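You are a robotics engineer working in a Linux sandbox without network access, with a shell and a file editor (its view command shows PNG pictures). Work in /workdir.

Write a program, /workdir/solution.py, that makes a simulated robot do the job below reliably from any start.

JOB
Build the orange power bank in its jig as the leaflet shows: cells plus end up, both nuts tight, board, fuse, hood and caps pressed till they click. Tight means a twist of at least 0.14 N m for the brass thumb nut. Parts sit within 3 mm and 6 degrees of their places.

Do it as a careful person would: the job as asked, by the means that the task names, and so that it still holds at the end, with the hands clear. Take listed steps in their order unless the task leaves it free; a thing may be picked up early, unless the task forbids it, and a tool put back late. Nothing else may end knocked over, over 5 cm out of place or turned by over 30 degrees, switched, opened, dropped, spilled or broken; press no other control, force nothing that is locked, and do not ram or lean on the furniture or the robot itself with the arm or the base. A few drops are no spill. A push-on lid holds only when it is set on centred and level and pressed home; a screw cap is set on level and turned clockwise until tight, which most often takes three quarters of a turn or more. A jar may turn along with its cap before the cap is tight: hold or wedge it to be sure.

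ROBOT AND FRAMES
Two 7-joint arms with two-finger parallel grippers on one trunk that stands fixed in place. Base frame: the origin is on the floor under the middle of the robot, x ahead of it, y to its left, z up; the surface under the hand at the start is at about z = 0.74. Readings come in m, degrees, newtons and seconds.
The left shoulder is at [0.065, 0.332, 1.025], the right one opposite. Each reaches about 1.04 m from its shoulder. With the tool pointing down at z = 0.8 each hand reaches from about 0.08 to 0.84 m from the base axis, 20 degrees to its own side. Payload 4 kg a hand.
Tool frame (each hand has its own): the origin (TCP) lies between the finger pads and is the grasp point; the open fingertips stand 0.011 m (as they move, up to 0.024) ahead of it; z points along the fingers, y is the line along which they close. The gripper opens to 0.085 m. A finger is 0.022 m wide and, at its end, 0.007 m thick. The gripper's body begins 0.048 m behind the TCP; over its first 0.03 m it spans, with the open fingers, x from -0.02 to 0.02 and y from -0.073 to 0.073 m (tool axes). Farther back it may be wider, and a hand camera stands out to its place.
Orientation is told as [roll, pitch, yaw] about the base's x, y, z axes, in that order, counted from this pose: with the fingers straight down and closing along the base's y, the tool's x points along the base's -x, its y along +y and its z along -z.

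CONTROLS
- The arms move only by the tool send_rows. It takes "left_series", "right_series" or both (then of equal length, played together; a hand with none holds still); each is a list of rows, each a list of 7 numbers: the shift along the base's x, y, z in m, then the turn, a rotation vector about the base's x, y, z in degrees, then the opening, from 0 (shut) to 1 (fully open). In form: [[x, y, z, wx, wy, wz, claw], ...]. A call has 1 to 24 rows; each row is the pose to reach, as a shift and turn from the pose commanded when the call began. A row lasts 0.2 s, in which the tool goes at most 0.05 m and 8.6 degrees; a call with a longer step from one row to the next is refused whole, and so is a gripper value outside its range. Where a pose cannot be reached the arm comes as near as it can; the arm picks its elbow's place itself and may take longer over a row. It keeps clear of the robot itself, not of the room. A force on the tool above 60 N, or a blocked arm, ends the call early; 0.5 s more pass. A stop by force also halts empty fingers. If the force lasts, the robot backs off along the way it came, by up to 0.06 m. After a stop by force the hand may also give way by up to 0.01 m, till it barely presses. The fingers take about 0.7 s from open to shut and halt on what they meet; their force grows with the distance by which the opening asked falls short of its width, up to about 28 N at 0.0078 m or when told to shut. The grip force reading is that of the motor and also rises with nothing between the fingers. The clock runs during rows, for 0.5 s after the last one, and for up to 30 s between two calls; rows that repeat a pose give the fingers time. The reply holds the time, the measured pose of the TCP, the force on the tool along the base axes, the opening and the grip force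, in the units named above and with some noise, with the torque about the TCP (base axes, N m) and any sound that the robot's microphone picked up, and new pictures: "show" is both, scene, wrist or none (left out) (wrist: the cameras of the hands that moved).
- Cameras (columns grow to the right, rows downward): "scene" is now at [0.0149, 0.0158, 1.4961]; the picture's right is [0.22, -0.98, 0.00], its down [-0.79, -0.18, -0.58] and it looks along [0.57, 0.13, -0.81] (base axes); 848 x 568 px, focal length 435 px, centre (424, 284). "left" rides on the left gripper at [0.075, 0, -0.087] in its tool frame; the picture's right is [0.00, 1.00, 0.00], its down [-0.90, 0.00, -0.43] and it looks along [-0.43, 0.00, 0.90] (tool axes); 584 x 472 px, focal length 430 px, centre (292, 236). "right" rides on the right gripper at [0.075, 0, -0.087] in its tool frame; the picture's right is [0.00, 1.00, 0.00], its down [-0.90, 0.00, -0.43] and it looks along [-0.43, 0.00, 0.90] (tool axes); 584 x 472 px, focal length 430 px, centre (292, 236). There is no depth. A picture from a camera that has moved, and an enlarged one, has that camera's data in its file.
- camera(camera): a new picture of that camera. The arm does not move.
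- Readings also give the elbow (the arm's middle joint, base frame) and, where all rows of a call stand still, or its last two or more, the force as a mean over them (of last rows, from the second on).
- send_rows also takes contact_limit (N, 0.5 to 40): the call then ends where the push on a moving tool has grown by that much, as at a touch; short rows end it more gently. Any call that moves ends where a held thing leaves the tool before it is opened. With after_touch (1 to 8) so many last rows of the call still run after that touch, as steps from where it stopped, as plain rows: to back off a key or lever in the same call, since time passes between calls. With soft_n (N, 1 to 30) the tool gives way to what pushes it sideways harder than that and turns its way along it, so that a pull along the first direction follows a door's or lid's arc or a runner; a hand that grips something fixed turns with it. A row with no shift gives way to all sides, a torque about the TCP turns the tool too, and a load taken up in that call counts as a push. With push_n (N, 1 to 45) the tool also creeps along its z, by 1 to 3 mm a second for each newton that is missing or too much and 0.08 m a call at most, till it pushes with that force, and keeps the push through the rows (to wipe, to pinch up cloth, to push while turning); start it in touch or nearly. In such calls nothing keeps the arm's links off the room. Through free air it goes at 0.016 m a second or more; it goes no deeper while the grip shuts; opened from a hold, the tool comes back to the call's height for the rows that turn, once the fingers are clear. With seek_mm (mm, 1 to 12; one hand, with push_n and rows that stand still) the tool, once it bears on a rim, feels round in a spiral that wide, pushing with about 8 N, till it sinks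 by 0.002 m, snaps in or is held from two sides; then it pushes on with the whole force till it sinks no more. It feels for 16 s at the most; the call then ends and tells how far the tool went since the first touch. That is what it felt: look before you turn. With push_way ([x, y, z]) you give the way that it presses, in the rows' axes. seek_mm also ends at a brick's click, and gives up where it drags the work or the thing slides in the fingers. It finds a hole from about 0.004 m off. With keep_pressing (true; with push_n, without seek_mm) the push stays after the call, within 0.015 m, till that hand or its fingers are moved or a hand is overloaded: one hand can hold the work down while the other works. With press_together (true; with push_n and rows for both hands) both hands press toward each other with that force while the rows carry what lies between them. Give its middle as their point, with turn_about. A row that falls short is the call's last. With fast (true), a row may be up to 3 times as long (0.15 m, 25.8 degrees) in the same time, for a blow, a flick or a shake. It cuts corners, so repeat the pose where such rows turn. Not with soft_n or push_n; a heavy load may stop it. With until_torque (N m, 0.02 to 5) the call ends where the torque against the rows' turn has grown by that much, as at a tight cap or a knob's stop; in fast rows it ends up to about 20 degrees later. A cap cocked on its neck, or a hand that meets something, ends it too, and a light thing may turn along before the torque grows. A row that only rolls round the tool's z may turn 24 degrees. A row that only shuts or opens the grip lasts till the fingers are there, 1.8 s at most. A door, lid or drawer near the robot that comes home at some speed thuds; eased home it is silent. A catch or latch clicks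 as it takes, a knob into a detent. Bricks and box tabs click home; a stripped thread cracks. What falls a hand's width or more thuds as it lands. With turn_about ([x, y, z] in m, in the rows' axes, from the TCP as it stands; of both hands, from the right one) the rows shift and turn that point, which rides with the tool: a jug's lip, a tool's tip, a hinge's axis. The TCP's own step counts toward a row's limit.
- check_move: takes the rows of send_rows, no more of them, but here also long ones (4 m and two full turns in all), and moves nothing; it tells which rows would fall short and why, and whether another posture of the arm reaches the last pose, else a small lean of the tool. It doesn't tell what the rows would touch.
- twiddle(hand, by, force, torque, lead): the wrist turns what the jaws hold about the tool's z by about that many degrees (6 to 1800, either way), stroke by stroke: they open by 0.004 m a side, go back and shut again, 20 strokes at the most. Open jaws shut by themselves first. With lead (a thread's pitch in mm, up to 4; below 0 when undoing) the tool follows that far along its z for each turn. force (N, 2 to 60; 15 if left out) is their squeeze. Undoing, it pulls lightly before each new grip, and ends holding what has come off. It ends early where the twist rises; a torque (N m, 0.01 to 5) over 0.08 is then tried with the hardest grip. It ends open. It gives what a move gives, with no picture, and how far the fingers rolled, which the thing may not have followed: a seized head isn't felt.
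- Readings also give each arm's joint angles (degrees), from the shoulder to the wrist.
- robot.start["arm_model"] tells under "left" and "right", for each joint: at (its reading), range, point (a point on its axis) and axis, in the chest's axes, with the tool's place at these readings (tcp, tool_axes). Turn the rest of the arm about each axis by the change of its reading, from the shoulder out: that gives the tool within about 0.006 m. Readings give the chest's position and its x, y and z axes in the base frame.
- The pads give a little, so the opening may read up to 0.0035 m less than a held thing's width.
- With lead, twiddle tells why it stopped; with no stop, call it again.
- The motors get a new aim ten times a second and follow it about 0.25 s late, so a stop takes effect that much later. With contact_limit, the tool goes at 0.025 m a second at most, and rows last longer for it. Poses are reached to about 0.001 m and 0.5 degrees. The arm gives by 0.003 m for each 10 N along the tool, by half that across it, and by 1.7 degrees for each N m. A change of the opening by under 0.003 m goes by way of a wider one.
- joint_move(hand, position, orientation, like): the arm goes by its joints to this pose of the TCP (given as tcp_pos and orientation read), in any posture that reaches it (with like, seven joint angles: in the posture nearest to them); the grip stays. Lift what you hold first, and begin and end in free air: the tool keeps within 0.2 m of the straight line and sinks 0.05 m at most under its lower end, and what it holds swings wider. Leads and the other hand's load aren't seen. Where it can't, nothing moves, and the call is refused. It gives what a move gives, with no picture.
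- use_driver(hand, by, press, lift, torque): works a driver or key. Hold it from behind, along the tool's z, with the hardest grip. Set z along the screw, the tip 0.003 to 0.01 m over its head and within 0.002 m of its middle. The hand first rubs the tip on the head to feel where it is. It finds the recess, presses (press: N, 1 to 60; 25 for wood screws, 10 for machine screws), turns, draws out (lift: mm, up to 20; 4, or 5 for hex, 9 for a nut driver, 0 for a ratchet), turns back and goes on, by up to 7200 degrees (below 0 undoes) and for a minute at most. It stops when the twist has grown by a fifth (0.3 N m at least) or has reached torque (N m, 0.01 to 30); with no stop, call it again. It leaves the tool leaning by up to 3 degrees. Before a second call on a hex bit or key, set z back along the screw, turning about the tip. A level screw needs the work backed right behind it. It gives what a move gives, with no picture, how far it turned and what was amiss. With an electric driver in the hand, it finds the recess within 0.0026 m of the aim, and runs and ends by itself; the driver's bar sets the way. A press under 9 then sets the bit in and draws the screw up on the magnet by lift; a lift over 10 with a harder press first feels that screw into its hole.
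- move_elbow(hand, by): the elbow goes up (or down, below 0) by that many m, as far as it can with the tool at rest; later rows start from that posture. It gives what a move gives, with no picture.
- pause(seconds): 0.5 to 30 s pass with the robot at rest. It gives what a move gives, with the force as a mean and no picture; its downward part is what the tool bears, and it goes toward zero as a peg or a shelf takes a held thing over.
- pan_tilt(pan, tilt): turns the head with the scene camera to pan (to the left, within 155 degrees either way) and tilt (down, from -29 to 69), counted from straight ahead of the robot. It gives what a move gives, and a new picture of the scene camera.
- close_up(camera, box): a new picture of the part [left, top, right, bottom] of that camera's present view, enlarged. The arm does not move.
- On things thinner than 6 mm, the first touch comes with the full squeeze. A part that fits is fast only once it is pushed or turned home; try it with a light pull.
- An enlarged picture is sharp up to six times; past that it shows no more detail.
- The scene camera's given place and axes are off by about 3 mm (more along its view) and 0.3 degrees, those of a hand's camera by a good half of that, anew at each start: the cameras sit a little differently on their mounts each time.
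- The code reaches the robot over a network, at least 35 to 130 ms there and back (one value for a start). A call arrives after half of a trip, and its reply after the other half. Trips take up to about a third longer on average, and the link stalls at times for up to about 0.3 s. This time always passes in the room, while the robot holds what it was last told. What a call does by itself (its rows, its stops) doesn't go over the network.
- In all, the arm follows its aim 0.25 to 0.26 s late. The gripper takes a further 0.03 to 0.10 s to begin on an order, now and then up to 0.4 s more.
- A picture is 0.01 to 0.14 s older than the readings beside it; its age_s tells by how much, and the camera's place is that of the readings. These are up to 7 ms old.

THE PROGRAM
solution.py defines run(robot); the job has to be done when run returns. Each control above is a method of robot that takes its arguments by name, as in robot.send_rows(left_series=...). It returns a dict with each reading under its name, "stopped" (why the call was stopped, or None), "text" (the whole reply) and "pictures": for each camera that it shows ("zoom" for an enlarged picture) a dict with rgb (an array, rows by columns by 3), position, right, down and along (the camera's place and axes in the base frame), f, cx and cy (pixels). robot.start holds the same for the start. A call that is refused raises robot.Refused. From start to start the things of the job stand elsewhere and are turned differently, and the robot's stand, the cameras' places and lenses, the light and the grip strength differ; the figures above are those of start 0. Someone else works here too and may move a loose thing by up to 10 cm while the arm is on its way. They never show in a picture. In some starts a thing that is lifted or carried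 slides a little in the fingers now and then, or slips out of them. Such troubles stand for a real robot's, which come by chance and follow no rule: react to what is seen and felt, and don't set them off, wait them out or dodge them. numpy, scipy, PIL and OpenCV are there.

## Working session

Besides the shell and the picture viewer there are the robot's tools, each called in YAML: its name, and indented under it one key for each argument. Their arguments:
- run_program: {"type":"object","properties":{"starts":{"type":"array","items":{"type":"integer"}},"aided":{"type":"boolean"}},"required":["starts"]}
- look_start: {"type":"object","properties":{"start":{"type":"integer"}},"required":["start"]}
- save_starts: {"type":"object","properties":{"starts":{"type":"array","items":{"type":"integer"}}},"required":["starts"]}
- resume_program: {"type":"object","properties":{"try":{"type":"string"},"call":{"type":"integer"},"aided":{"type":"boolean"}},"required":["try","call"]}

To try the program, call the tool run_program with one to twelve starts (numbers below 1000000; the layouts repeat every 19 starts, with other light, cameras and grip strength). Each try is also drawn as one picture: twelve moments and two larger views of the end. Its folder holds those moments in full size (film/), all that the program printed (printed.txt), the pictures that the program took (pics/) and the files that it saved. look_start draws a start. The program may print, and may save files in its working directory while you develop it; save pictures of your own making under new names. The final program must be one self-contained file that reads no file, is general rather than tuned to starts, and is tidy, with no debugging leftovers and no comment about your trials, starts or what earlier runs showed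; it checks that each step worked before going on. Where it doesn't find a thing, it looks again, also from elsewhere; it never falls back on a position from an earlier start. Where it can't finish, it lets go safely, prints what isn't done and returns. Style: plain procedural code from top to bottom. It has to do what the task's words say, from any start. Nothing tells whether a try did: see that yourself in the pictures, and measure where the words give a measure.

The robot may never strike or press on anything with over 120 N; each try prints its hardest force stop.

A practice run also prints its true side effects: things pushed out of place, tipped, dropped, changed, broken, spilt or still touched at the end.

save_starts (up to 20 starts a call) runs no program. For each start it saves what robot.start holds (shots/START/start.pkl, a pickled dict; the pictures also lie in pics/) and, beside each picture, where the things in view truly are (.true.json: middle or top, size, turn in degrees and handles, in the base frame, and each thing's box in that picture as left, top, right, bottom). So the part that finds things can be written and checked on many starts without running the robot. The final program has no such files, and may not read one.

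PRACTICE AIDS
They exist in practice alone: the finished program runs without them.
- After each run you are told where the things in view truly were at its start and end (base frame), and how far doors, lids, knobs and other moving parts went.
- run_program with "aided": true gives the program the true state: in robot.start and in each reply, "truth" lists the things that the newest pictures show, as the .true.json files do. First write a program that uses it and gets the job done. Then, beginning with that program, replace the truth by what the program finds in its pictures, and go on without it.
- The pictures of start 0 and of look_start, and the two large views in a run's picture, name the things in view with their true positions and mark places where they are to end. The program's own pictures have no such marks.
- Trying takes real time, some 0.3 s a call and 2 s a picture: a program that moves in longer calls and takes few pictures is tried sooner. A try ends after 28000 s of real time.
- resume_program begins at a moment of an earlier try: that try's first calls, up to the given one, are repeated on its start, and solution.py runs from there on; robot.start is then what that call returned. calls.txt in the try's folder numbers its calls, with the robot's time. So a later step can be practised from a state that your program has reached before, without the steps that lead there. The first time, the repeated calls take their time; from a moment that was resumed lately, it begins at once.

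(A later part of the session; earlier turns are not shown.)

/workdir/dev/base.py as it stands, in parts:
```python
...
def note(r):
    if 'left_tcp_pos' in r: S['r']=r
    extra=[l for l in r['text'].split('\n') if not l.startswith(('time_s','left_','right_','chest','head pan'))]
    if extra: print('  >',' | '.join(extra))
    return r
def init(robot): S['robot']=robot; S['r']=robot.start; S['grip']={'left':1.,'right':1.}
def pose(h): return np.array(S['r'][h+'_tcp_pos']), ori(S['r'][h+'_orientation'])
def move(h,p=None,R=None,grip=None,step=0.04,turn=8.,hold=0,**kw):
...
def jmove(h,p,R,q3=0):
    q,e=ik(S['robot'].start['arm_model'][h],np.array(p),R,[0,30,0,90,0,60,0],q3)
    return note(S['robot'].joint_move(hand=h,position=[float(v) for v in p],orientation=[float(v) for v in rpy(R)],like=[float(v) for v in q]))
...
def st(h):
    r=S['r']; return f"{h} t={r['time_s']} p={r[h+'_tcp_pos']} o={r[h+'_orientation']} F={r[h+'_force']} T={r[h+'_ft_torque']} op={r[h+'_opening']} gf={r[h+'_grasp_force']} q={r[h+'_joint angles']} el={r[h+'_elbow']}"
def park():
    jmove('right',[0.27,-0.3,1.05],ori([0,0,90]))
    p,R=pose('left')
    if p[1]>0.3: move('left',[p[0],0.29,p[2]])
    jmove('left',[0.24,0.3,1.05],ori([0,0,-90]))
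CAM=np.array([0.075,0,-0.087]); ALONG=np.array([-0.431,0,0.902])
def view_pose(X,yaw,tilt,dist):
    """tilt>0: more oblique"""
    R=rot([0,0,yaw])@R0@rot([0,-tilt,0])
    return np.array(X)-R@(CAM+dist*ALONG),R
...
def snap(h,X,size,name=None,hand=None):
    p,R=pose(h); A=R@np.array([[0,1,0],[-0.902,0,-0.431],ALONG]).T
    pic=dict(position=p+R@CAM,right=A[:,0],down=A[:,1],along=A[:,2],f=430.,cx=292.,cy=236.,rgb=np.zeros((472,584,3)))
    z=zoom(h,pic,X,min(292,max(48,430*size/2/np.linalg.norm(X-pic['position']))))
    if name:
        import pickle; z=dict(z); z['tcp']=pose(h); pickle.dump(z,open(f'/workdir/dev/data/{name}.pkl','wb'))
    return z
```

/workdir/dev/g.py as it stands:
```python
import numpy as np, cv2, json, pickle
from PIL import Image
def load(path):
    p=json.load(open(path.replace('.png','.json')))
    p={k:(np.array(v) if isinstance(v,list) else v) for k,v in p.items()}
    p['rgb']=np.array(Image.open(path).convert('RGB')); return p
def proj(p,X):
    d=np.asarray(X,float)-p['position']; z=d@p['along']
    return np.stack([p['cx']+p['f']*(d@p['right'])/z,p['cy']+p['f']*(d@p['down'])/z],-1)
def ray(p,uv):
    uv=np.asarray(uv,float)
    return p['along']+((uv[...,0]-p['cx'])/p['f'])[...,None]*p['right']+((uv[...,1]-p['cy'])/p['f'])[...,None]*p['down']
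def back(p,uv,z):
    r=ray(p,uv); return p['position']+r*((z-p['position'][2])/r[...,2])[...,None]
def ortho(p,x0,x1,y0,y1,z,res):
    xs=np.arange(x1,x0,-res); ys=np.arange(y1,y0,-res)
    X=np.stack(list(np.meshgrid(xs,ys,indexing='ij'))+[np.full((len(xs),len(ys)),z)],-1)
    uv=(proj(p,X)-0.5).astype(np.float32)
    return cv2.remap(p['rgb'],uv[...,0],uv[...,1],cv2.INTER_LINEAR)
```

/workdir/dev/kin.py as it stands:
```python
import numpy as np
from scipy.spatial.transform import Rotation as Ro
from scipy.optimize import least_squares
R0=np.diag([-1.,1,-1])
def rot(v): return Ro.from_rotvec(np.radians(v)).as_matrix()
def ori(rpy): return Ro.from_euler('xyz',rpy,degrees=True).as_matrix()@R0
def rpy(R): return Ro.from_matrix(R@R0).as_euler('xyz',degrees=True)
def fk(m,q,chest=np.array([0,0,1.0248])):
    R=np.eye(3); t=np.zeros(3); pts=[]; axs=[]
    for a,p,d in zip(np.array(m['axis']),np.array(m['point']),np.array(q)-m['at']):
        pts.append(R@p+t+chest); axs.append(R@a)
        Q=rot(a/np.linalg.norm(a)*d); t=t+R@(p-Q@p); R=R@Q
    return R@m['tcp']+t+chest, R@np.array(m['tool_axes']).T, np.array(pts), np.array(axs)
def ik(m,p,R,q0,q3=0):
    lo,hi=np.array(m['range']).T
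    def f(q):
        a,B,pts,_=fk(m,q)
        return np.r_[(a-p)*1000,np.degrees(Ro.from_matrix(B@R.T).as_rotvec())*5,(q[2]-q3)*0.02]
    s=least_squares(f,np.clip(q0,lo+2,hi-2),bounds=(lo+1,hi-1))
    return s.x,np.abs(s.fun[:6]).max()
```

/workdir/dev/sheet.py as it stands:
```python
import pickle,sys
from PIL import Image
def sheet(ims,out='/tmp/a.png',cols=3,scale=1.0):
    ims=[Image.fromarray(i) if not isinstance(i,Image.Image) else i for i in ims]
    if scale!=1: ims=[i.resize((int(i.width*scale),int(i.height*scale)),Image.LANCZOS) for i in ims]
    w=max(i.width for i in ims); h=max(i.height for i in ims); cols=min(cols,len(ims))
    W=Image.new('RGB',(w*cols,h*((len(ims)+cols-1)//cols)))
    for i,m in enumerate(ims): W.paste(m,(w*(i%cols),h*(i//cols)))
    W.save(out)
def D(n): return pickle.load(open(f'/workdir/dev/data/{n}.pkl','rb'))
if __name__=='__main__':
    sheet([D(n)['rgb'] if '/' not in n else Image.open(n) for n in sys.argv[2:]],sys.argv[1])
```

View /tmp/a.png

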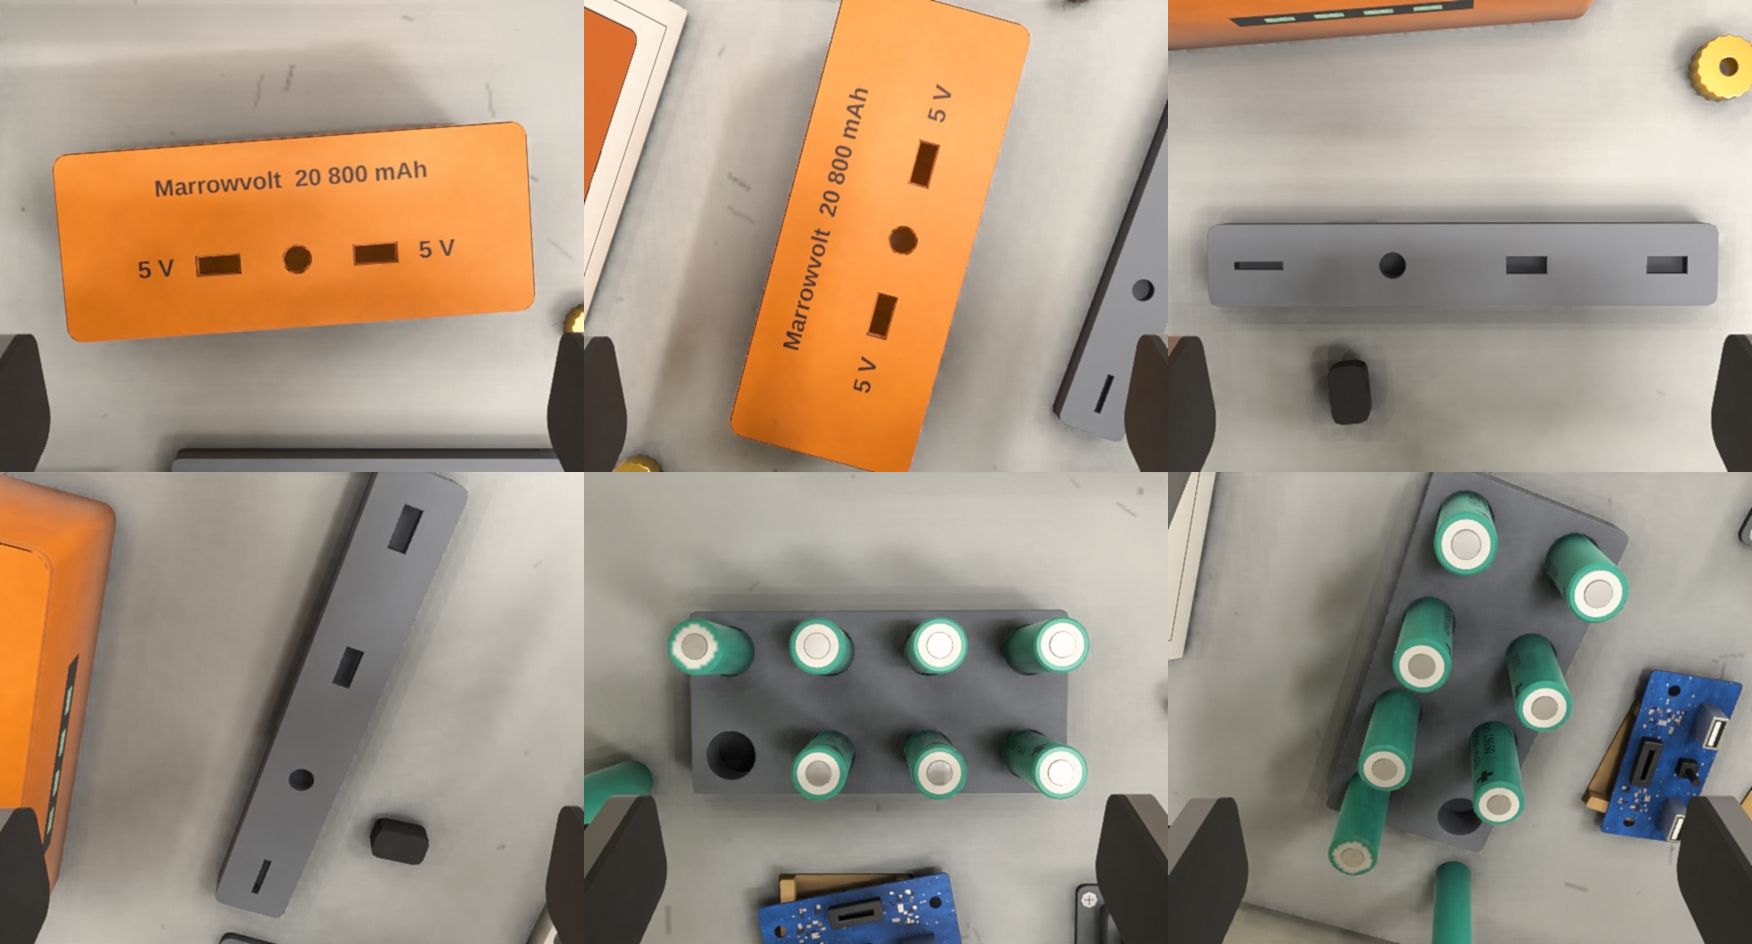

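```bash
cd /workdir/dev; cat > vis.py <<'EOF'
import cv2
import numpy as np
from scipy.optimize import least_squares
from scipy.spatial.transform import Rotation

def turn(v):
    return Rotation.from_rotvec(np.radians(v)).as_matrix()
def turn_between(A, B):
    return np.degrees(Rotation.from_matrix(B[:3, :3] @ A[:3, :3].T).as_rotvec())
def frame(p=(0, 0, 0), R=np.eye(3)):
    T = np.eye(4); T[:3, :3], T[:3, 3] = R, p
    return T
def inv(T):
    return frame(-T[:3, :3].T @ T[:3, 3], T[:3, :3].T)
def apply(T, X):
    return np.asarray(X, float) @ T[:3, :3].T + T[:3, 3]
def unit(v):
    return v / (np.linalg.norm(v, axis=-1, keepdims=True) + 1e-12)

KEYS = {"light": (1/3, 1/3, 1/3), "dark": (-1/3, -1/3, -1/3), "teal": (-1, 0.8, 0.2), "red": (1, -0.7, -0.3),
        "blue": (-1, 0, 1), "yellow": (0.5, 0.5, -1), "orange": (1, 0, -1), "bright orange": (1.2, 0.1, -0.3), "bright red": (1.2,-0.3,-0.2), "bright blue":(-0.4,0.1,1.0)}

def disc(d, x=0, y=0, n=24):
    a = np.arange(n) * 2 * np.pi / n
    return np.c_[x + d / 2 * np.cos(a), y + d / 2 * np.sin(a)]
def rect(w, h, x=0, y=0, r=0):
    arc = np.radians([0, 45, 90] if r else [45])
    return np.array([(x + sx * (w / 2 - r) + r * np.cos(a + i * np.pi / 2), y + sy * (h / 2 - r) + r * np.sin(a + i * np.pi / 2))
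                     for i, (sx, sy) in enumerate([(1, 1), (-1, 1), (-1, -1), (1, -1)]) for a in arc])

def make_model(solids, marks=(), step=2.0):
    """solids: (outline, z0, z1, key[, top outline]); marks: (outline, z, key that is higher outside, facing)."""
    rows, hulls, planes = [], [], []
    def add(a, b, n1, n2, key, body, out):
        n = max(1, round(np.linalg.norm(b - a) / step))
        for s in (np.arange(n) + 0.5) / n:
            rows.append((a + s * (b - a), unit(b - a), n1, n2, out, key, body, np.linalg.norm(b - a) / n))
    up = np.array([0., 0, 1])
    for body, (outline, z0, z1, key, *top) in enumerate(solids):
        lo = np.c_[outline, np.full(len(outline), z0)]
        hi = np.c_[top[0] if top else outline, np.full(len(outline), z1)]
        side = unit(np.cross(np.roll(lo, -1, 0) - lo, hi - lo))
        hulls.append(np.r_[lo, hi])
        planes.append((np.r_[side, [up, -up]], np.r_[(side * lo).sum(1), z1, -z0]))
        for i in range(len(lo) if key else 0):
            j = (i + 1) % len(lo)
            add(hi[i], hi[j], side[i], up, key, body, side[i] + up)
            add(lo[i], lo[j], side[i], -up, key, body, side[i] - up)
            add(lo[j], hi[j], side[i], side[j], key, body, side[i] + side[j])
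    for outline, z, key, *facing in marks:
        ring = np.c_[outline, np.full(len(outline), z)]
        n = up * (facing[0] if facing else 1)
        for a, b in zip(ring, np.roll(ring, -1, 0)):
            add(a, b, n, -n, key, -1, np.cross(up, b - a))
    names = "point", "tangent", "n1", "n2", "out", "key", "body", "length"
    model = {name: np.array(column) for name, column in zip(names, zip(*rows))}
    corners = np.vstack(hulls)
    model.update(hulls=hulls, planes=planes, corners=corners, middle=(corners.min(0) + corners.max(0)) / 2)
    return model

def project(pic, X):
    d = apply(inv(pic["T"]), X)
    return d[..., :2] / np.maximum(d[..., 2:], 1) * pic["f"] + pic["c"]
def rays(pic, uv):
    d = (np.asarray(uv, float) - pic["c"]) / pic["f"]
    return unit(np.concatenate([d, np.ones_like(d[..., :1])], -1) @ pic["T"][:3, :3].T)
def on_plane(pic, uv, z):
    r = rays(pic, uv)
    return pic["T"][:3, 3] + r * (z - pic["T"][2, 3]) / r[..., 2:]

def hidden(model, T, X, eye, grow=-0.15):
    X, eye = apply(inv(T), X), apply(inv(T), eye)
    hit = np.zeros(len(X), bool)
    for normals, offsets in model["planes"]:
        gap, rate = offsets + grow - X @ normals.T, (eye - X) @ normals.T
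        t = gap / np.where(np.abs(rate) < 1e-9, 1e-9, rate)
        hit |= np.maximum(np.where(rate < 0, t, 0).max(1), 0) < np.where(rate >= 0, t, 1).min(1)
    return hit

def shade(pic, key):
    if key not in pic:
        pic[key] = cv2.GaussianBlur(np.log(pic["rgb"].astype(np.float32) + 12), (0, 0), 0.8) @ np.float32(KEYS[key])
    return pic[key]
def sample(image, uv):
    uv = (uv - 0.5).astype(np.float32)
    return cv2.remap(image, uv[..., 0], uv[..., 1], cv2.INTER_LINEAR, borderMode=cv2.BORDER_REPLICATE)

def outline_points(model, T, pic, screens=()):
    eye = pic["T"][:3, 3]
    to_eye = unit(apply(inv(T), eye) - model["point"])
    a, b = (to_eye * model["n1"]).sum(1), (to_eye * model["n2"]).sum(1)
    i = np.flatnonzero(np.where(model["body"] < 0, a > 0.3, a * b < 0))
    X = apply(T, model["point"][i])
    uv = project(pic, X)
    ok = (uv > 4).all(1) & (uv < np.array(pic["rgb"].shape[1::-1]) - 4).all(1) & ~hidden(model, T, X, eye)
    for other, where in list(screens) + pic.get("screens", []):
        ok &= ~hidden(other, where, X, eye, 0.7)
    i, X, uv = i[ok], X[ok], uv[ok]
    along = project(pic, X + 0.1 * model["tangent"][i] @ T[:3, :3].T) - uv
    normal = unit(along[:, ::-1] * (1, -1))
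    normal *= np.sign((normal * (project(pic, X + 0.1 * model["out"][i] @ T[:3, :3].T) - uv)).sum(1, keepdims=True))
    scale = pic["f"] / apply(inv(pic["T"]), X)[:, 2]
    return i, X, uv, normal, scale, model["length"][i] * np.linalg.norm(along, axis=1) / (0.1 * scale)

def find_edges(model, T, pic, reach, screens=()):
    i, X, uv, normal, scale, length = outline_points(model, T, pic, screens)
    offset, strength = np.zeros(len(i)), np.zeros(len(i))
    if len(i):
        span = max(reach * scale.mean(), 2.5)
        pitch = max(span / 16, 0.5)
        gap = int(np.ceil(max(1.5, 0.15 * scale.mean()) / pitch))
        steps = np.arange(-round(span / pitch) - gap, round(span / pitch) + gap + 1) * pitch
        for key in set(model["key"][i]):
            k = np.flatnonzero(model["key"][i] == key)
            line = uv[k, None] + steps[:, None] * normal[k, None]
            aside = normal[k, None, ::-1] * (1, -1) * 1.5
            profile = sum(sample(shade(pic, key), line + s * aside) for s in (-1, 0, 1)) / 3
            drop = profile[:, :-2 * gap] - profile[:, 2 * gap:]
            at = steps[gap:-gap]
            best = np.clip(np.argmax(drop * np.exp(-0.7 * (at / span) ** 2), 1), 1, len(at) - 2)
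            near = np.clip(best[:, None] + np.arange(-gap, gap + 1), 0, len(at) - 1)
            mass = np.take_along_axis(drop, near, 1)
            strength[k] = mass.max(1)
            mass = np.maximum(mass - 0.5 * strength[k, None], 1e-6)
            offset[k] = (mass * at[near]).sum(1) / mass.sum(1)
    return dict(i=i, X=X, uv=uv + offset[:, None] * normal, normal=normal, scale=scale, error=offset / scale,
                weight=length * np.clip(strength / 0.12 - 0.4, 0, 1), length=length)
EOF
cat > meas.py <<'EOF'
from vis import *
from sheet import D, sheet
np.set_printoptions(precision=2,suppress=True,linewidth=160)
def P(n,fix=np.eye(4)):
    p=D(n) if isinstance(n,str) else n
    R=Rotation.from_matrix(np.c_[p['right'],p['down'],p['along']]).as_matrix()
    return dict(rgb=p['rgb'],T=frame(p['position']*1000,R)@fix,f=p['f'],c=np.array([p['cx'],p['cy']]))
def draw(model,T,pic,reach=None,s=1,screens=()):
    im=cv2.resize(pic['rgb'],None,fx=s,fy=s,interpolation=cv2.INTER_CUBIC).copy()
    i,X,uv,n,sc,l=outline_points(model,T,pic,screens)
    for u in uv: cv2.circle(im,tuple(np.int32((u*s-.5)*16)),16,(255,0,255),-1,cv2.LINE_AA,4)
    if reach:
        e=find_edges(model,T,pic,reach,screens)
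        for u,w in zip(e['uv'],e['weight']/e['length']):
            if w>.3: cv2.circle(im,tuple(np.int32((u*s-.5)*16)),12,(0,255,0),-1,cv2.LINE_AA,4)
    return im
def X6(x): return frame(x[:3],turn(x[3:6]))
def shapefit(build,par,poses,pics,cal=False,free=(1,1,1,1,1,1),reaches=(3,2,1,.6,.4),fixed=()):
    """build(**par)->(solids,marks); poses list of T; pics list of lists"""
    names=[k for k in par if k not in fixed]; par=dict(par); C=np.zeros(7); poses=list(poses); free=np.array(free,float)
    for reach in reaches:
        m=make_model(*build(**par),step=STEP[0]); dP=[]
        for k in names:
            m2=make_model(*build(**{**par,k:par[k]+1e-4}),step=STEP[0])
            if len(m2['point'])!=len(m['point']): m2=make_model(*build(**{**par,k:par[k]-1e-4}),step=STEP[0]); dP.append((m['point']-m2['point'])/1e-4)
            else: dP.append((m2['point']-m['point'])/1e-4)
        dP=np.array(dP).reshape(len(names),len(m['point']),3)
        cam=lambda p,C: {**p,'T':p['T']@X6(C),'f':p['f']*(1+C[6]/100)}
        E=[[find_edges(m,T,cam(p,C),reach) for p in ps] for T,ps in zip(poses,pics)]
        def res(x):
            r=[]; c=C+x[:7]*cal; d=x[7:7+len(names)]
            for j,(T,ps,es) in enumerate(zip(poses,pics,E)):
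                T=T@X6(x[7+len(names)+6*j:][:6]*free)
                for p,e in zip(ps,es):
                    uv=project(cam(p,c),apply(T,m['point'][e['i']]+np.tensordot(d,dP[:,e['i']],1)))
                    r.append(((uv-e['uv'])*e['normal']).sum(1)/e['scale']*np.sqrt(e['weight']/e['length']))
            return np.r_[np.concatenate(r),x*0.02]
        s=least_squares(res,np.zeros(7+len(names)+6*len(poses)),loss='cauchy',f_scale=reach/5); x=s.x
        C=C+x[:7]*cal
        for k,d in zip(names,x[7:]): par[k]+=d
        poses=[T@X6(x[7+len(names)+6*j:][:6]*free) for j,T in enumerate(poses)]
    print({k:round(float(v),2) for k,v in par.items()},'med',np.median(np.abs(s.fun)).round(3))
    for T in poses: print(' pose',T[:3,3],Rotation.from_matrix(T[:3,:3]).as_euler('xyz',degrees=True))
    if cal: print(' cal',C, [np.median(np.abs(e['error'])).round(3) for es in E for e in es])
    return make_model(*build(**par),step=STEP[0]),poses,C
STEP=[2.0]
EOF
cat > m1.py <<'EOF'
from meas import *
def jig(px,py,hd,top,L,W,sx,sy,pd,pz,sd,sz,L2,W2,z2,PL,PW,PZ,ox,oy):
    so=[(rect(L,W,r=3),z2,top,'dark'),(rect(L2,W2,r=4),12,z2,'dark'),(rect(PL,PW,r=3),0,PZ,'dark')]
    for s in(-1,1): so+=[(disc(pd,s*sx,sy),top,pz,None),(disc(sd,s*sx,sy),pz,sz,'light')]
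    return so,[(disc(hd,i*px,j*py),top,'light') for i in(-1.5,-.5,.5,1.5) for j in(-.5,.5)]
par=dict(px=24.6,py=24.6,hd=20.5,top=45,L=139,W=53,sx=58.5,sy=9,pd=13,pz=59,sd=5,sz=81,L2=144,W2=58,z2=38,PL=180,PW=88,PZ=2,ox=0,oy=0)
pics=[P(f'jig{i}') for i in range(7)]
m,(T,),C=shapefit(jig,par,[frame([540,154.5,740],turn([0,0,-90]))],[pics],cal=True,fixed=('pd','pz','ox','oy','top'),reaches=(3,3,2,2,1.5,1,1,.6))
np.save('cal0.npy',C)
sheet([draw(m,T,{**p,'T':p['T']@X6(C),'f':p['f']*(1+C[6]/100)},.6) for p in pics[1:]])
EOF
time python3 m1.py
```

```text
{'px': 22.91, 'py': 22.9, 'hd': 18.51, 'top': 45.0, 'L': 132.81, 'W': 53.16, 'sx': 54.45, 'sy': 8.55, 'pd': 13.0, 'pz': 59.0, 'sd': 4.9, 'sz': 75.46, 'L2': 137.2, 'W2': 55.88, 'z2': 36.63, 'PL': 166.56, 'PW': 81.46, 'PZ': 4.07, 'ox': 0.0, 'oy': 0.0} med 0.098
 pose [540.72 155.41 743.41] [  0.02   0.03 -90.27]
 cal [ 0.71 -0.02 10.12 -0.41 -0.41  0.46  0.96] [np.float64(0.084), np.float64(0.157), np.float64(0.104), np.float64(0.094), np.float64(0.153), np.float64(0.168), np.float64(0.121)]
real	0m17.932s
user	0m24.261s
sys	0m0.360s
```

View /tmp/a.png

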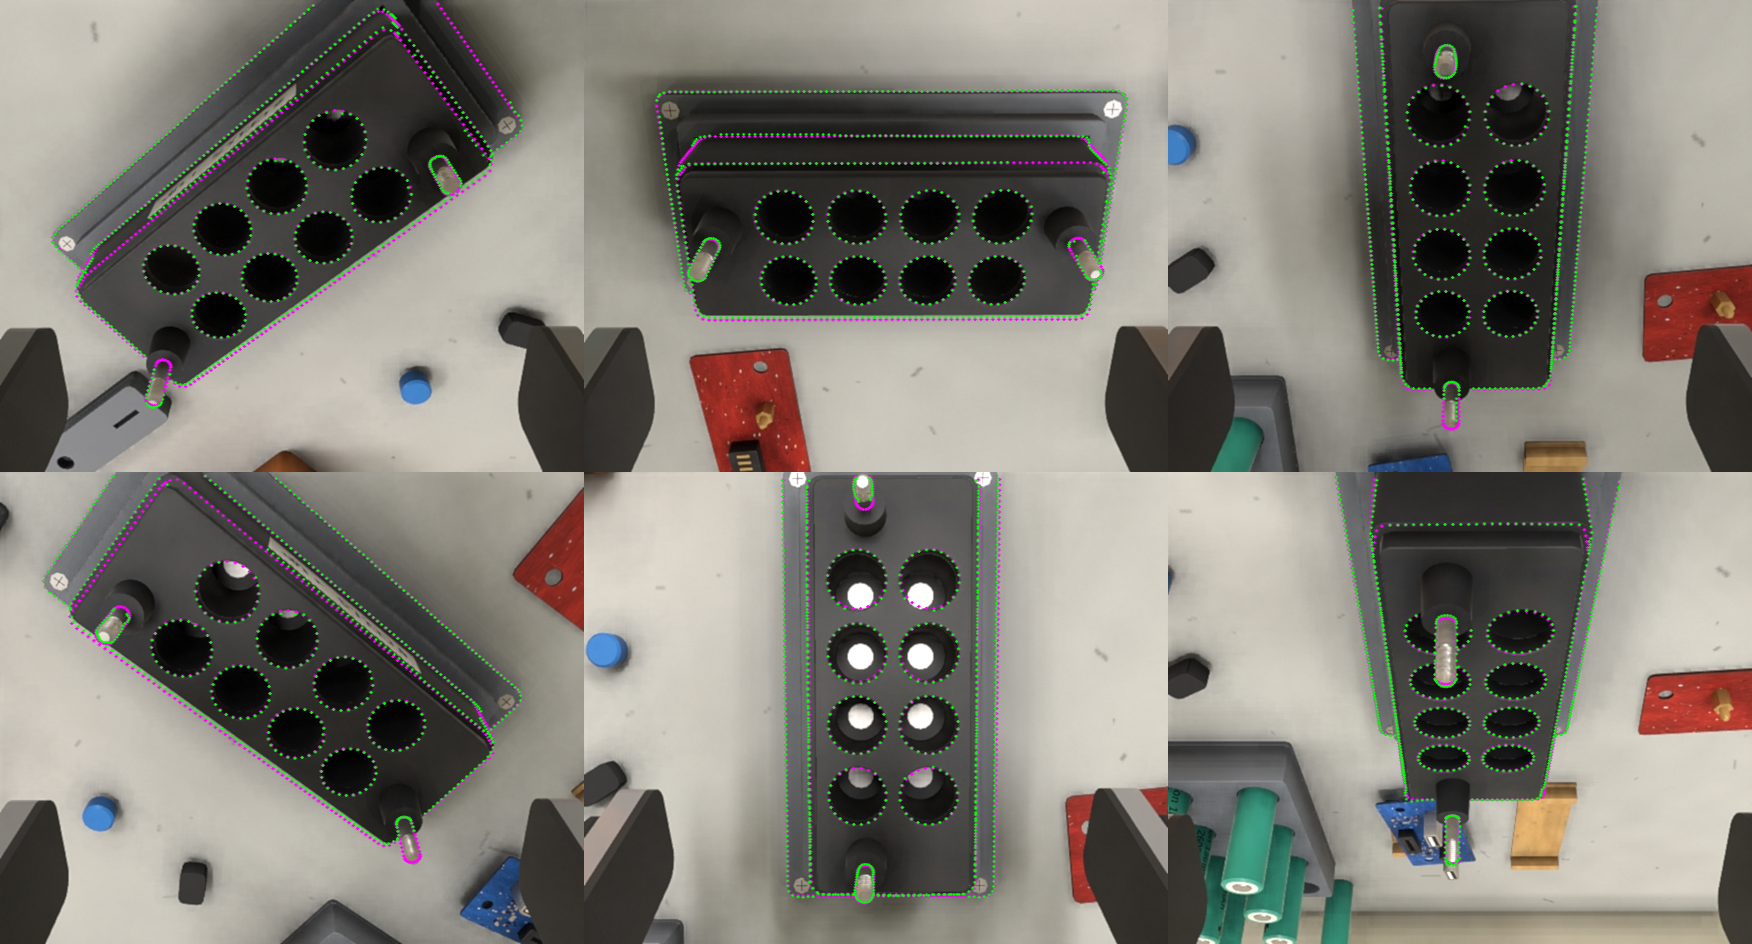

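```bash
cd /workdir/dev; cat > m2.py <<'EOF'
from meas import *
np.set_printoptions(precision=3)
for n in ['jig0','jig2','jig3','jig5','jig6','hood0','rack0','bar1']:
    d=D(n); Tt=frame(d['tcp'][0]*1000,d['tcp'][1]); M=inv(Tt)@P(n)['T']
    print(n,M[:3,3],Rotation.from_matrix(M[:3,:3]).as_euler('xyz',degrees=True),d['f'],d['cx'],d['cy'])
def holes(px,py,hd):
    return [(rect(1,1),0,1,None)],[(disc(hd,i*px,j*py),45,'light') for i in(-1.5,-.5,.5,1.5) for j in(-.5,.5)]
def tops(d):
    return [(rect(1,1),0,1,None)],[(disc(d,i*40,j*42),68,'teal') for i in(-1.5,-.5,.5,1.5) for j in(-.5,.5) if (i,j)!=(-1.5,-.5)]
mj=make_model(*holes(24.5,24.5,20)); 
pics=[P(f'jig{i}') for i in range(7)]; pr=[P('rack0'),P('rack1')]
def solve(px,usef):
    mj=make_model(*holes(px,px,20)); mr=make_model(*tops(13.4))
    Ts=[frame([540.5,155,740],turn([0,0,-90])),frame([665,330,740],turn([0,0,-90]))]; C=np.zeros(7)
    cam=lambda p,C: {**p,'T':p['T']@X6(C),'f':p['f']*(1+C[6]/100*usef)}
    for reach in (3,2,1.5,1,.7,.5):
        E=[(j,m,p,find_edges(m,Ts[j],cam(p,C),reach)) for j,(m,ps) in enumerate(((mj,pics),(mr,pr))) for p in ps]
        def res(x,sep=False):
            r=[((project(cam(p,C+x[:7]),apply(Ts[j]@X6(x[7+6*j:13+6*j]*[1,1,1,0,0,1]),m['point'][e['i']]))-e['uv'])*e['normal']).sum(1)/e['scale']*np.sqrt(e['weight']/e['length'])+x[19+j]*(e['weight']>0) for j,m,p,e in E]
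            return r if sep else np.r_[np.concatenate(r),x*.01]
        s=least_squares(res,np.zeros(21),loss='cauchy',f_scale=reach/4); x=s.x; C=C+x[:7]; Ts=[T@X6(x[7+6*j:13+6*j]*[1,1,1,0,0,1]) for j,T in enumerate(Ts)]
    print(px,usef,'cost',round(s.cost,2),C,[T[:3,3] for T in Ts],[round(turn_between(np.eye(4),T)[2],2) for T in Ts],x[19:],np.array([np.median(np.abs(r[r!=0])) for r in res(x,True)]))
for px in (24,24.5,25):
    for u in (0,1): solve(px,u)
EOF
OMP_NUM_THREADS=1 python3 m2.py
```

```text
jig0 [ 75.301   0.421 -87.299] [-25.54    0.043  89.955] 644.6 292.1 237.3
jig2 [ 75.5    -0.353 -87.4  ] [-25.417   0.071  89.925] 642.1 292.3 236.5
jig3 [ 74.748  -0.345 -87.33 ] [-25.475  -0.021  89.911] 643.7 288.8 235.0
jig5 [ 74.805  -0.353 -87.445] [-25.503  -0.109  89.938] 583.6 291.5 234.8
jig6 [ 74.848  -0.205 -87.426] [-25.436  -0.027  89.943] 728.4 290.6 239.2
hood0 [ 75.429  -0.086 -87.163] [-25.457  -0.036  89.96 ] 708.3 294.7 233.4
rack0 [ 75.601  -0.565 -87.016] [-25.469  -0.032  89.905] 611.1 294.0 236.9
bar1 [ 75.147  -0.343 -87.608] [-25.447  -0.034  89.976] 707.1 293.9 235.3
24 0 cost 6.15 [ 0.926  0.376  2.393 -0.27  -0.484  0.803 -0.   ] [array([540.442, 155.201, 743.32 ]), array([665.437, 330.313, 739.295])] [np.float64(-90.62), np.float64(-90.56)] [ 0.271 -0.491] [0.063 0.04  0.055 0.064 0.107 0.115 0.059 0.044 0.033]
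24 1 cost 6.07 [ 0.916  0.547  4.37  -0.22  -0.487  0.81  -0.968] [array([540.44 , 155.196, 743.28 ]), array([665.443, 330.334, 739.264])] [np.float64(-90.62), np.float64(-90.57)] [ 0.269 -0.488] [0.067 0.037 0.05  0.063 0.107 0.109 0.062 0.05  0.037]
24.5 0 cost 10.01 [ 1.156 -0.068 -1.773 -0.394 -0.535  0.745 -0.   ] [array([540.343, 155.113, 743.421]), array([665.65 , 329.819, 741.419])] [np.float64(-90.57), np.float64(-90.49)] [ 0.106 -0.537] [0.075 0.049 0.086 0.093 0.098 0.16  0.095 0.219 0.206]
24.5 1 cost 9.74 [ 1.315  1.555 12.502  0.085 -0.618  0.963 -6.557] [array([540.326, 155.11 , 743.032]), array([665.63 , 329.893, 740.864])] [np.float64(-90.8), np.float64(-90.75)] [ 0.107 -0.514] [0.089 0.064 0.077 0.114 0.126 0.111 0.081 0.185 0.149]
25 0 cost 12.1 [ 0.889 -0.563 -6.373 -0.518 -0.465  0.749  0.   ] [array([540.23 , 155.023, 743.502]), array([666.101, 329.192, 743.802])] [np.float64(-90.56), np.float64(-90.52)] [-0.072 -0.548] [0.072 0.052 0.081 0.089 0.092 0.228 0.127 0.374 0.315]
25 1 cost 12.02 [ 1.334  1.248  8.373 -0.017 -0.618  0.906 -6.659] [array([540.226, 155.007, 743.192]), array([665.939, 329.209, 743.183])] [np.float64(-90.75), np.float64(-90.79)] [-0.069 -0.649] [0.093 0.068 0.067 0.108 0.12  0.134 0.1   0.29  0.24 ]
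```

```bash
cd /workdir; sed -i "s/if not l.startswith(('time_s','left_','right_','chest','head pan'))/if not l.startswith(('time_s','left_','right_','chest','head pan')) and 'joints allow' not in l/" dev/base.py; cat > solution.py <<'EOF'
import sys,os; sys.path.insert(0,'/workdir/dev')
from base import *
def run(robot):
    init(robot); park()
    J=np.array([0.540,0.155,0.785])
    for i,(yaw,tilt,d,off) in enumerate([(180,-5,.22,(0,.07,0)),(180,-5,.22,(0,-.07,0)),(180,-5,.33,(0.03,0,0)),(90,25,.2,(0,0,0)),(90,-15,.18,(0,0,0)),(-90,10,.22,(0,0,0))]):
        p,R=view_pose(J+off,yaw,tilt,d)
        if i in(0,5): jmove('left',p,R)
        move('left',p,R,hold=1); snap('left',J,.13,f'cal{i}')
    for i in range(4):
        note(robot.pause(seconds=.5)); print(st('left')[:70])
    V=np.array([.40,.10,.93])
    Rr=rot([-15,0,0])@np.array([[0,0,-1],[-1,0,0],[0,1,0]]).T
    pr=V-Rr@(CAM+.26*ALONG)-[0,0,0.0]
    print(pr); jmove('right',pr,Rr); print(st('right'))
    jmove('left',V+[0,0,.0],ori([0,0,180])); 
    for k,(yaw,g) in enumerate([(180,1),(90,1),(90,.5),(90,.2),(90,0),(180,0)]):
        move('left',V,ori([0,0,yaw]),grip=g,hold=3); print(st('left')[:150]); snap('right',V+[0,0,.05],.3,f'grip{k}')
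        if k in(1,2,3,4): snap('right',V+[0,0,.0],.12,f'tip{k}'); snap('left',V,.14,f'own{k}')
    for n,X,yaw,w,sz,z in (('spacer',[.451,-.019],-84,.049,.16,.766),('plate',[.399,.218],-175+180+90-0,.046,.16,.7625),('board',[.564,.338],-79,.04,.11,.768),('black',[.545,.005],185,.012,.04,.769),('blue',[.654,.14],180,.014,.04,.769),('nut',[.738,.125],150,.02,.04,.767),('hood',[.682,-.002],-86,.058,.17,.80)):
        if n=='plate': yaw=-175
        R=ori([0,0,yaw]); g=min(1,(w+.016)/.085)
        jmove('left',[*X,.87],R); move('left',[*X,.87],R,grip=g); move('left',[*X,z+.01],R); move('left',[*X,z],R,contact_limit=6); print(n,st('left')[:170])
        p,_=pose('left'); move('left',grip=0,hold=2); print(n,st('left')[:170]); move('left',[*X,.88]); snap('left',pose('left')[0]-[0,0,.02],max(.06,sz),f'{n}_held')
        if n=='hood': Vn=V+[0,0,.05]
        else: Vn=V+[0,0,.02]
        jmove('left',Vn,ori([0,0,180])); move('left',Vn-[0,0,.035],ori([0,0,180])); snap('right',pose('left')[0]-[0,0,.02+.02*(n=='hood')],sz,f'{n}_s0')
        move('left',Vn-[0,0,.035],ori([0,0,90])); snap('right',pose('left')[0]-[0,0,.02+.02*(n=='hood')],sz/1.5,f'{n}_s1')
        move('left',Vn+[0,-.02,.04],rot([-35,0,0])@ori([0,0,180])); snap('right',pose('left')[0]+pose('left')[1]@[0,0,.025+.03*(n=='hood')],sz,f'{n}_s2'); print(st('left')[:170])
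        jmove('left',[*X,.87],R); move('left',p+[0,0,.01],R); move('left',p,R,contact_limit=5); move('left',grip=g,hold=2); move('left',[*X,.87])
EOF
```

```text
(no output)
```

run_program:
  starts: [0]
  aided: true

```text
start 0: the program crashed; ended at 81 s after 43 calls; force stops 0; side effects: none; picture: runs/007_start0/film.png
truly, at the start (base frame, m): teal cell middle [0.686, 0.39, 0.775], turned -130.0 degrees; teal cell middle [0.686, 0.35, 0.775], turned -93.0 degrees; teal cell middle [0.686, 0.31, 0.775], turned -56.0 degrees; teal cell middle [0.686, 0.27, 0.775], turned -19.0 degrees; teal cell middle [0.63, 0.439, 0.772], turned 158.0 degrees; teal cell middle [0.644, 0.35, 0.775], turned 55.0 degrees; teal cell middle [0.644, 0.31, 0.775], turned 92.0 degrees; teal cell middle [0.644, 0.27, 0.775], turned 129.0 degrees; white cell spacer middle [0.451, -0.019, 0.746], turned -84.0 degrees; red contact plate middle [0.399, 0.218, 0.748], turned -175.0 degrees; brass thumb nut middle [0.738, 0.125, 0.745], turned 82.0 degrees; brass thumb nut middle [0.642, -0.118, 0.745], turned -170.0 degrees; blue control board middle [0.564, 0.338, 0.757], turned -79.0 degrees; yellow fuse middle [0.477, -0.097, 0.743], turned -20.0 degrees; orange hood middle [0.682, -0.002, 0.771], turned -86.0 degrees; blue button cap middle [0.654, 0.14, 0.746], turned -62.0 degrees
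truly, at the end (base frame, m): teal cell middle [0.686, 0.39, 0.775], turned -130.0 degrees; teal cell middle [0.686, 0.35, 0.775], turned -93.0 degrees; teal cell middle [0.686, 0.31, 0.775], turned -56.0 degrees; teal cell middle [0.686, 0.27, 0.775], turned -19.0 degrees; teal cell middle [0.63, 0.439, 0.772], turned 158.0 degrees; teal cell middle [0.644, 0.35, 0.775], turned 55.0 degrees; teal cell middle [0.644, 0.31, 0.775], turned 92.0 degrees; teal cell middle [0.644, 0.27, 0.775], turned 129.0 degrees; white cell spacer middle [0.451, -0.019, 0.746], turned -84.0 degrees; red contact plate middle [0.399, 0.218, 0.748], turned -175.0 degrees; brass thumb nut middle [0.642, -0.118, 0.745], turned -170.0 degrees; blue control board middle [0.564, 0.338, 0.757], turned -79.0 degrees; orange hood middle [0.682, -0.002, 0.771], turned -86.0 degrees; blue button cap middle [0.654, 0.14, 0.746], turned -62.0 degrees; black dust cap middle [0.539, 0.001, 0.746], turned -174.0 degrees; black dust cap middle [0.659, 0.194, 0.746], turned -148.0 degrees
left t=52.6 p=[0.5399, 0.1937, 0.8916] o=[0.1, -9.9, -90.1] F=[-0.7, -
left t=53.7 p=[0.5399, 0.1937, 0.8915] o=[0.1, -9.9, -90.1] F=[0.0, -0
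left t=54.8 p=[0.5399, 0.1937, 0.8915] o=[0.1, -9.9, -90.1] F=[0.6, 0.
left t=56.0 p=[0.5399, 0.1937, 0.8915] o=[0.1, -9.9, -90.1] F=[0.1, 0.
[ 0.4        -0.05208521  0.93238377]
right t=61.8 p=[0.4002, -0.0521, 0.9318] o=[-0.6, -75.1, 90.4] F=[0.2, 0.1, 0.0] T=[-0.02, 0.0, -0.03] op=0.0852 gf=0.1 q=[-5.0, 45.0, -1.6, 127.2, -84.1, 74.6, -8.0] el=[0.3553, -0.3573, 1.3219]
left t=67.3 p=[0.3993, 0.1001, 0.9304] o=[0.0, 0.0, -179.9] F=[0.1, -0.2, 0.0] T=[0.0, 0.02, -0.02] op=0.0849 gf=0.0 q=[32.2, 21.0, -2.2, 103.4, 1.0, 
left t=71.0 p=[0.4004, 0.0996, 0.9297] o=[0.0, -0.1, 89.9] F=[0.3, 0.8, 0.3] T=[0.03, 0.03, 0.02] op=0.0849 gf=0.0 q=[18.4, 23.0, -21.3, 102.6, 9.9, 5
left t=72.8 p=[0.4004, 0.0996, 0.9297] o=[0.0, -0.1, 89.9] F=[0.0, -0.3, -0.6] T=[0.0, 0.0, -0.01] op=0.0429 gf=0.1 q=[18.4, 23.0, -21.3, 102.6, 9.9, 
left t=74.5 p=[0.3992, 0.1004, 0.9307] o=[0.0, -0.1, 89.9] F=[0.2, -0.3, -0.7] T=[-0.01, 0.01, -0.02] op=0.0169 gf=0.0 q=[18.3, 22.7, -21.4, 102.8, 9.
left t=76.4 p=[0.4005, 0.1001, 0.9293] o=[-0.1, 0.4, 89.9] F=[0.6, -0.9, -0.8] T=[0.03, -0.03, 0.0] op=0.0001 gf=22.6 q=[17.9, 22.7, -21.5, 103.1, 9.5
left t=80.4 p=[0.4005, 0.1, 0.9293] o=[0.2, -0.1, -179.9] F=[-0.1, 0.1, 0.3] T=[0.02, -0.01, -0.02] op=0.0001 gf=22.5 q=[33.0, 21.1, -0.9, 103.4, 0.1,
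Traceback (most recent call last):
  File "solution.py", line 23, in run
    jmove('left',[*X,.87],R); move('left',[*X,.87],R,grip=g); move('left',[*X,z+.01],R); move('left',[*X,z],R,contact_limit=6); print(n,st('left')[:170])
    ~~~~~^^^^^^^^^^^^^^^^^^^
  File "/workdir/dev/base.py", line 26, in jmove
    return note(S['robot'].joint_move(hand=h,position=[float(v) for v in p],orientation=[float(v) for v in rpy(R)],like=[float(v) for v in q]))
                ~~~~~~~~~~~~~~~~~~~~~^^^^^^^^^^^^^^^^^^^^^^^^^^^^^^^^^^^^^^^^^^^^^^^^^^^^^^^^^^^^^^^^^^^^^^^^^^^^^^^^^^^^^^^^^^^^^^^^^^^^^^^^^
Refused: it found no way there; nothing moved
```

```bash
cd /workdir; cut -c1-190 $(ls -d runs/* | tail -1)/printed.txt | head -24
```

```text
left t=52.6 p=[0.5399, 0.1937, 0.8916] o=[0.1, -9.9, -90.1] F=[-0.7, -
left t=53.7 p=[0.5399, 0.1937, 0.8915] o=[0.1, -9.9, -90.1] F=[0.0, -0
left t=54.8 p=[0.5399, 0.1937, 0.8915] o=[0.1, -9.9, -90.1] F=[0.6, 0.
left t=56.0 p=[0.5399, 0.1937, 0.8915] o=[0.1, -9.9, -90.1] F=[0.1, 0.
[ 0.4        -0.05208521  0.93238377]
right t=61.8 p=[0.4002, -0.0521, 0.9318] o=[-0.6, -75.1, 90.4] F=[0.2, 0.1, 0.0] T=[-0.02, 0.0, -0.03] op=0.0852 gf=0.1 q=[-5.0, 45.0, -1.6, 127.2, -84.1, 74.6, -8.0] el=[0.3553, -0.3573, 1.
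left t=67.3 p=[0.3993, 0.1001, 0.9304] o=[0.0, 0.0, -179.9] F=[0.1, -0.2, 0.0] T=[0.0, 0.02, -0.02] op=0.0849 gf=0.0 q=[32.2, 21.0, -2.2, 103.4, 1.0, 
left t=71.0 p=[0.4004, 0.0996, 0.9297] o=[0.0, -0.1, 89.9] F=[0.3, 0.8, 0.3] T=[0.03, 0.03, 0.02] op=0.0849 gf=0.0 q=[18.4, 23.0, -21.3, 102.6, 9.9, 5
left t=72.8 p=[0.4004, 0.0996, 0.9297] o=[0.0, -0.1, 89.9] F=[0.0, -0.3, -0.6] T=[0.0, 0.0, -0.01] op=0.0429 gf=0.1 q=[18.4, 23.0, -21.3, 102.6, 9.9, 
left t=74.5 p=[0.3992, 0.1004, 0.9307] o=[0.0, -0.1, 89.9] F=[0.2, -0.3, -0.7] T=[-0.01, 0.01, -0.02] op=0.0169 gf=0.0 q=[18.3, 22.7, -21.4, 102.8, 9.
left t=76.4 p=[0.4005, 0.1001, 0.9293] o=[-0.1, 0.4, 89.9] F=[0.6, -0.9, -0.8] T=[0.03, -0.03, 0.0] op=0.0001 gf=22.6 q=[17.9, 22.7, -21.5, 103.1, 9.5
left t=80.4 p=[0.4005, 0.1, 0.9293] o=[0.2, -0.1, -179.9] F=[-0.1, 0.1, 0.3] T=[0.02, -0.01, -0.02] op=0.0001 gf=22.5 q=[33.0, 21.1, -0.9, 103.4, 0.1,
Traceback (most recent call last):
  File "solution.py", line 23, in run
    jmove('left',[*X,.87],R); move('left',[*X,.87],R,grip=g); move('left',[*X,z+.01],R); move('left',[*X,z],R,contact_limit=6); print(n,st('left')[:170])
    ~~~~~^^^^^^^^^^^^^^^^^^^
  File "/workdir/dev/base.py", line 26, in jmove
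    return note(S['robot'].joint_move(hand=h,position=[float(v) for v in p],orientation=[float(v) for v in rpy(R)],like=[float(v) for v in q]))
                ~~~~~~~~~~~~~~~~~~~~~^^^^^^^^^^^^^^^^^^^^^^^^^^^^^^^^^^^^^^^^^^^^^^^^^^^^^^^^^^^^^^^^^^^^^^^^^^^^^^^^^^^^^^^^^^^^^^^^^^^^^^^^^
```

```bash
cd /workdir; python3 dev/sheet.py /tmp/a.png grip0 grip1 grip4 tip1 tip4 own3
```

```text
(no output)
```

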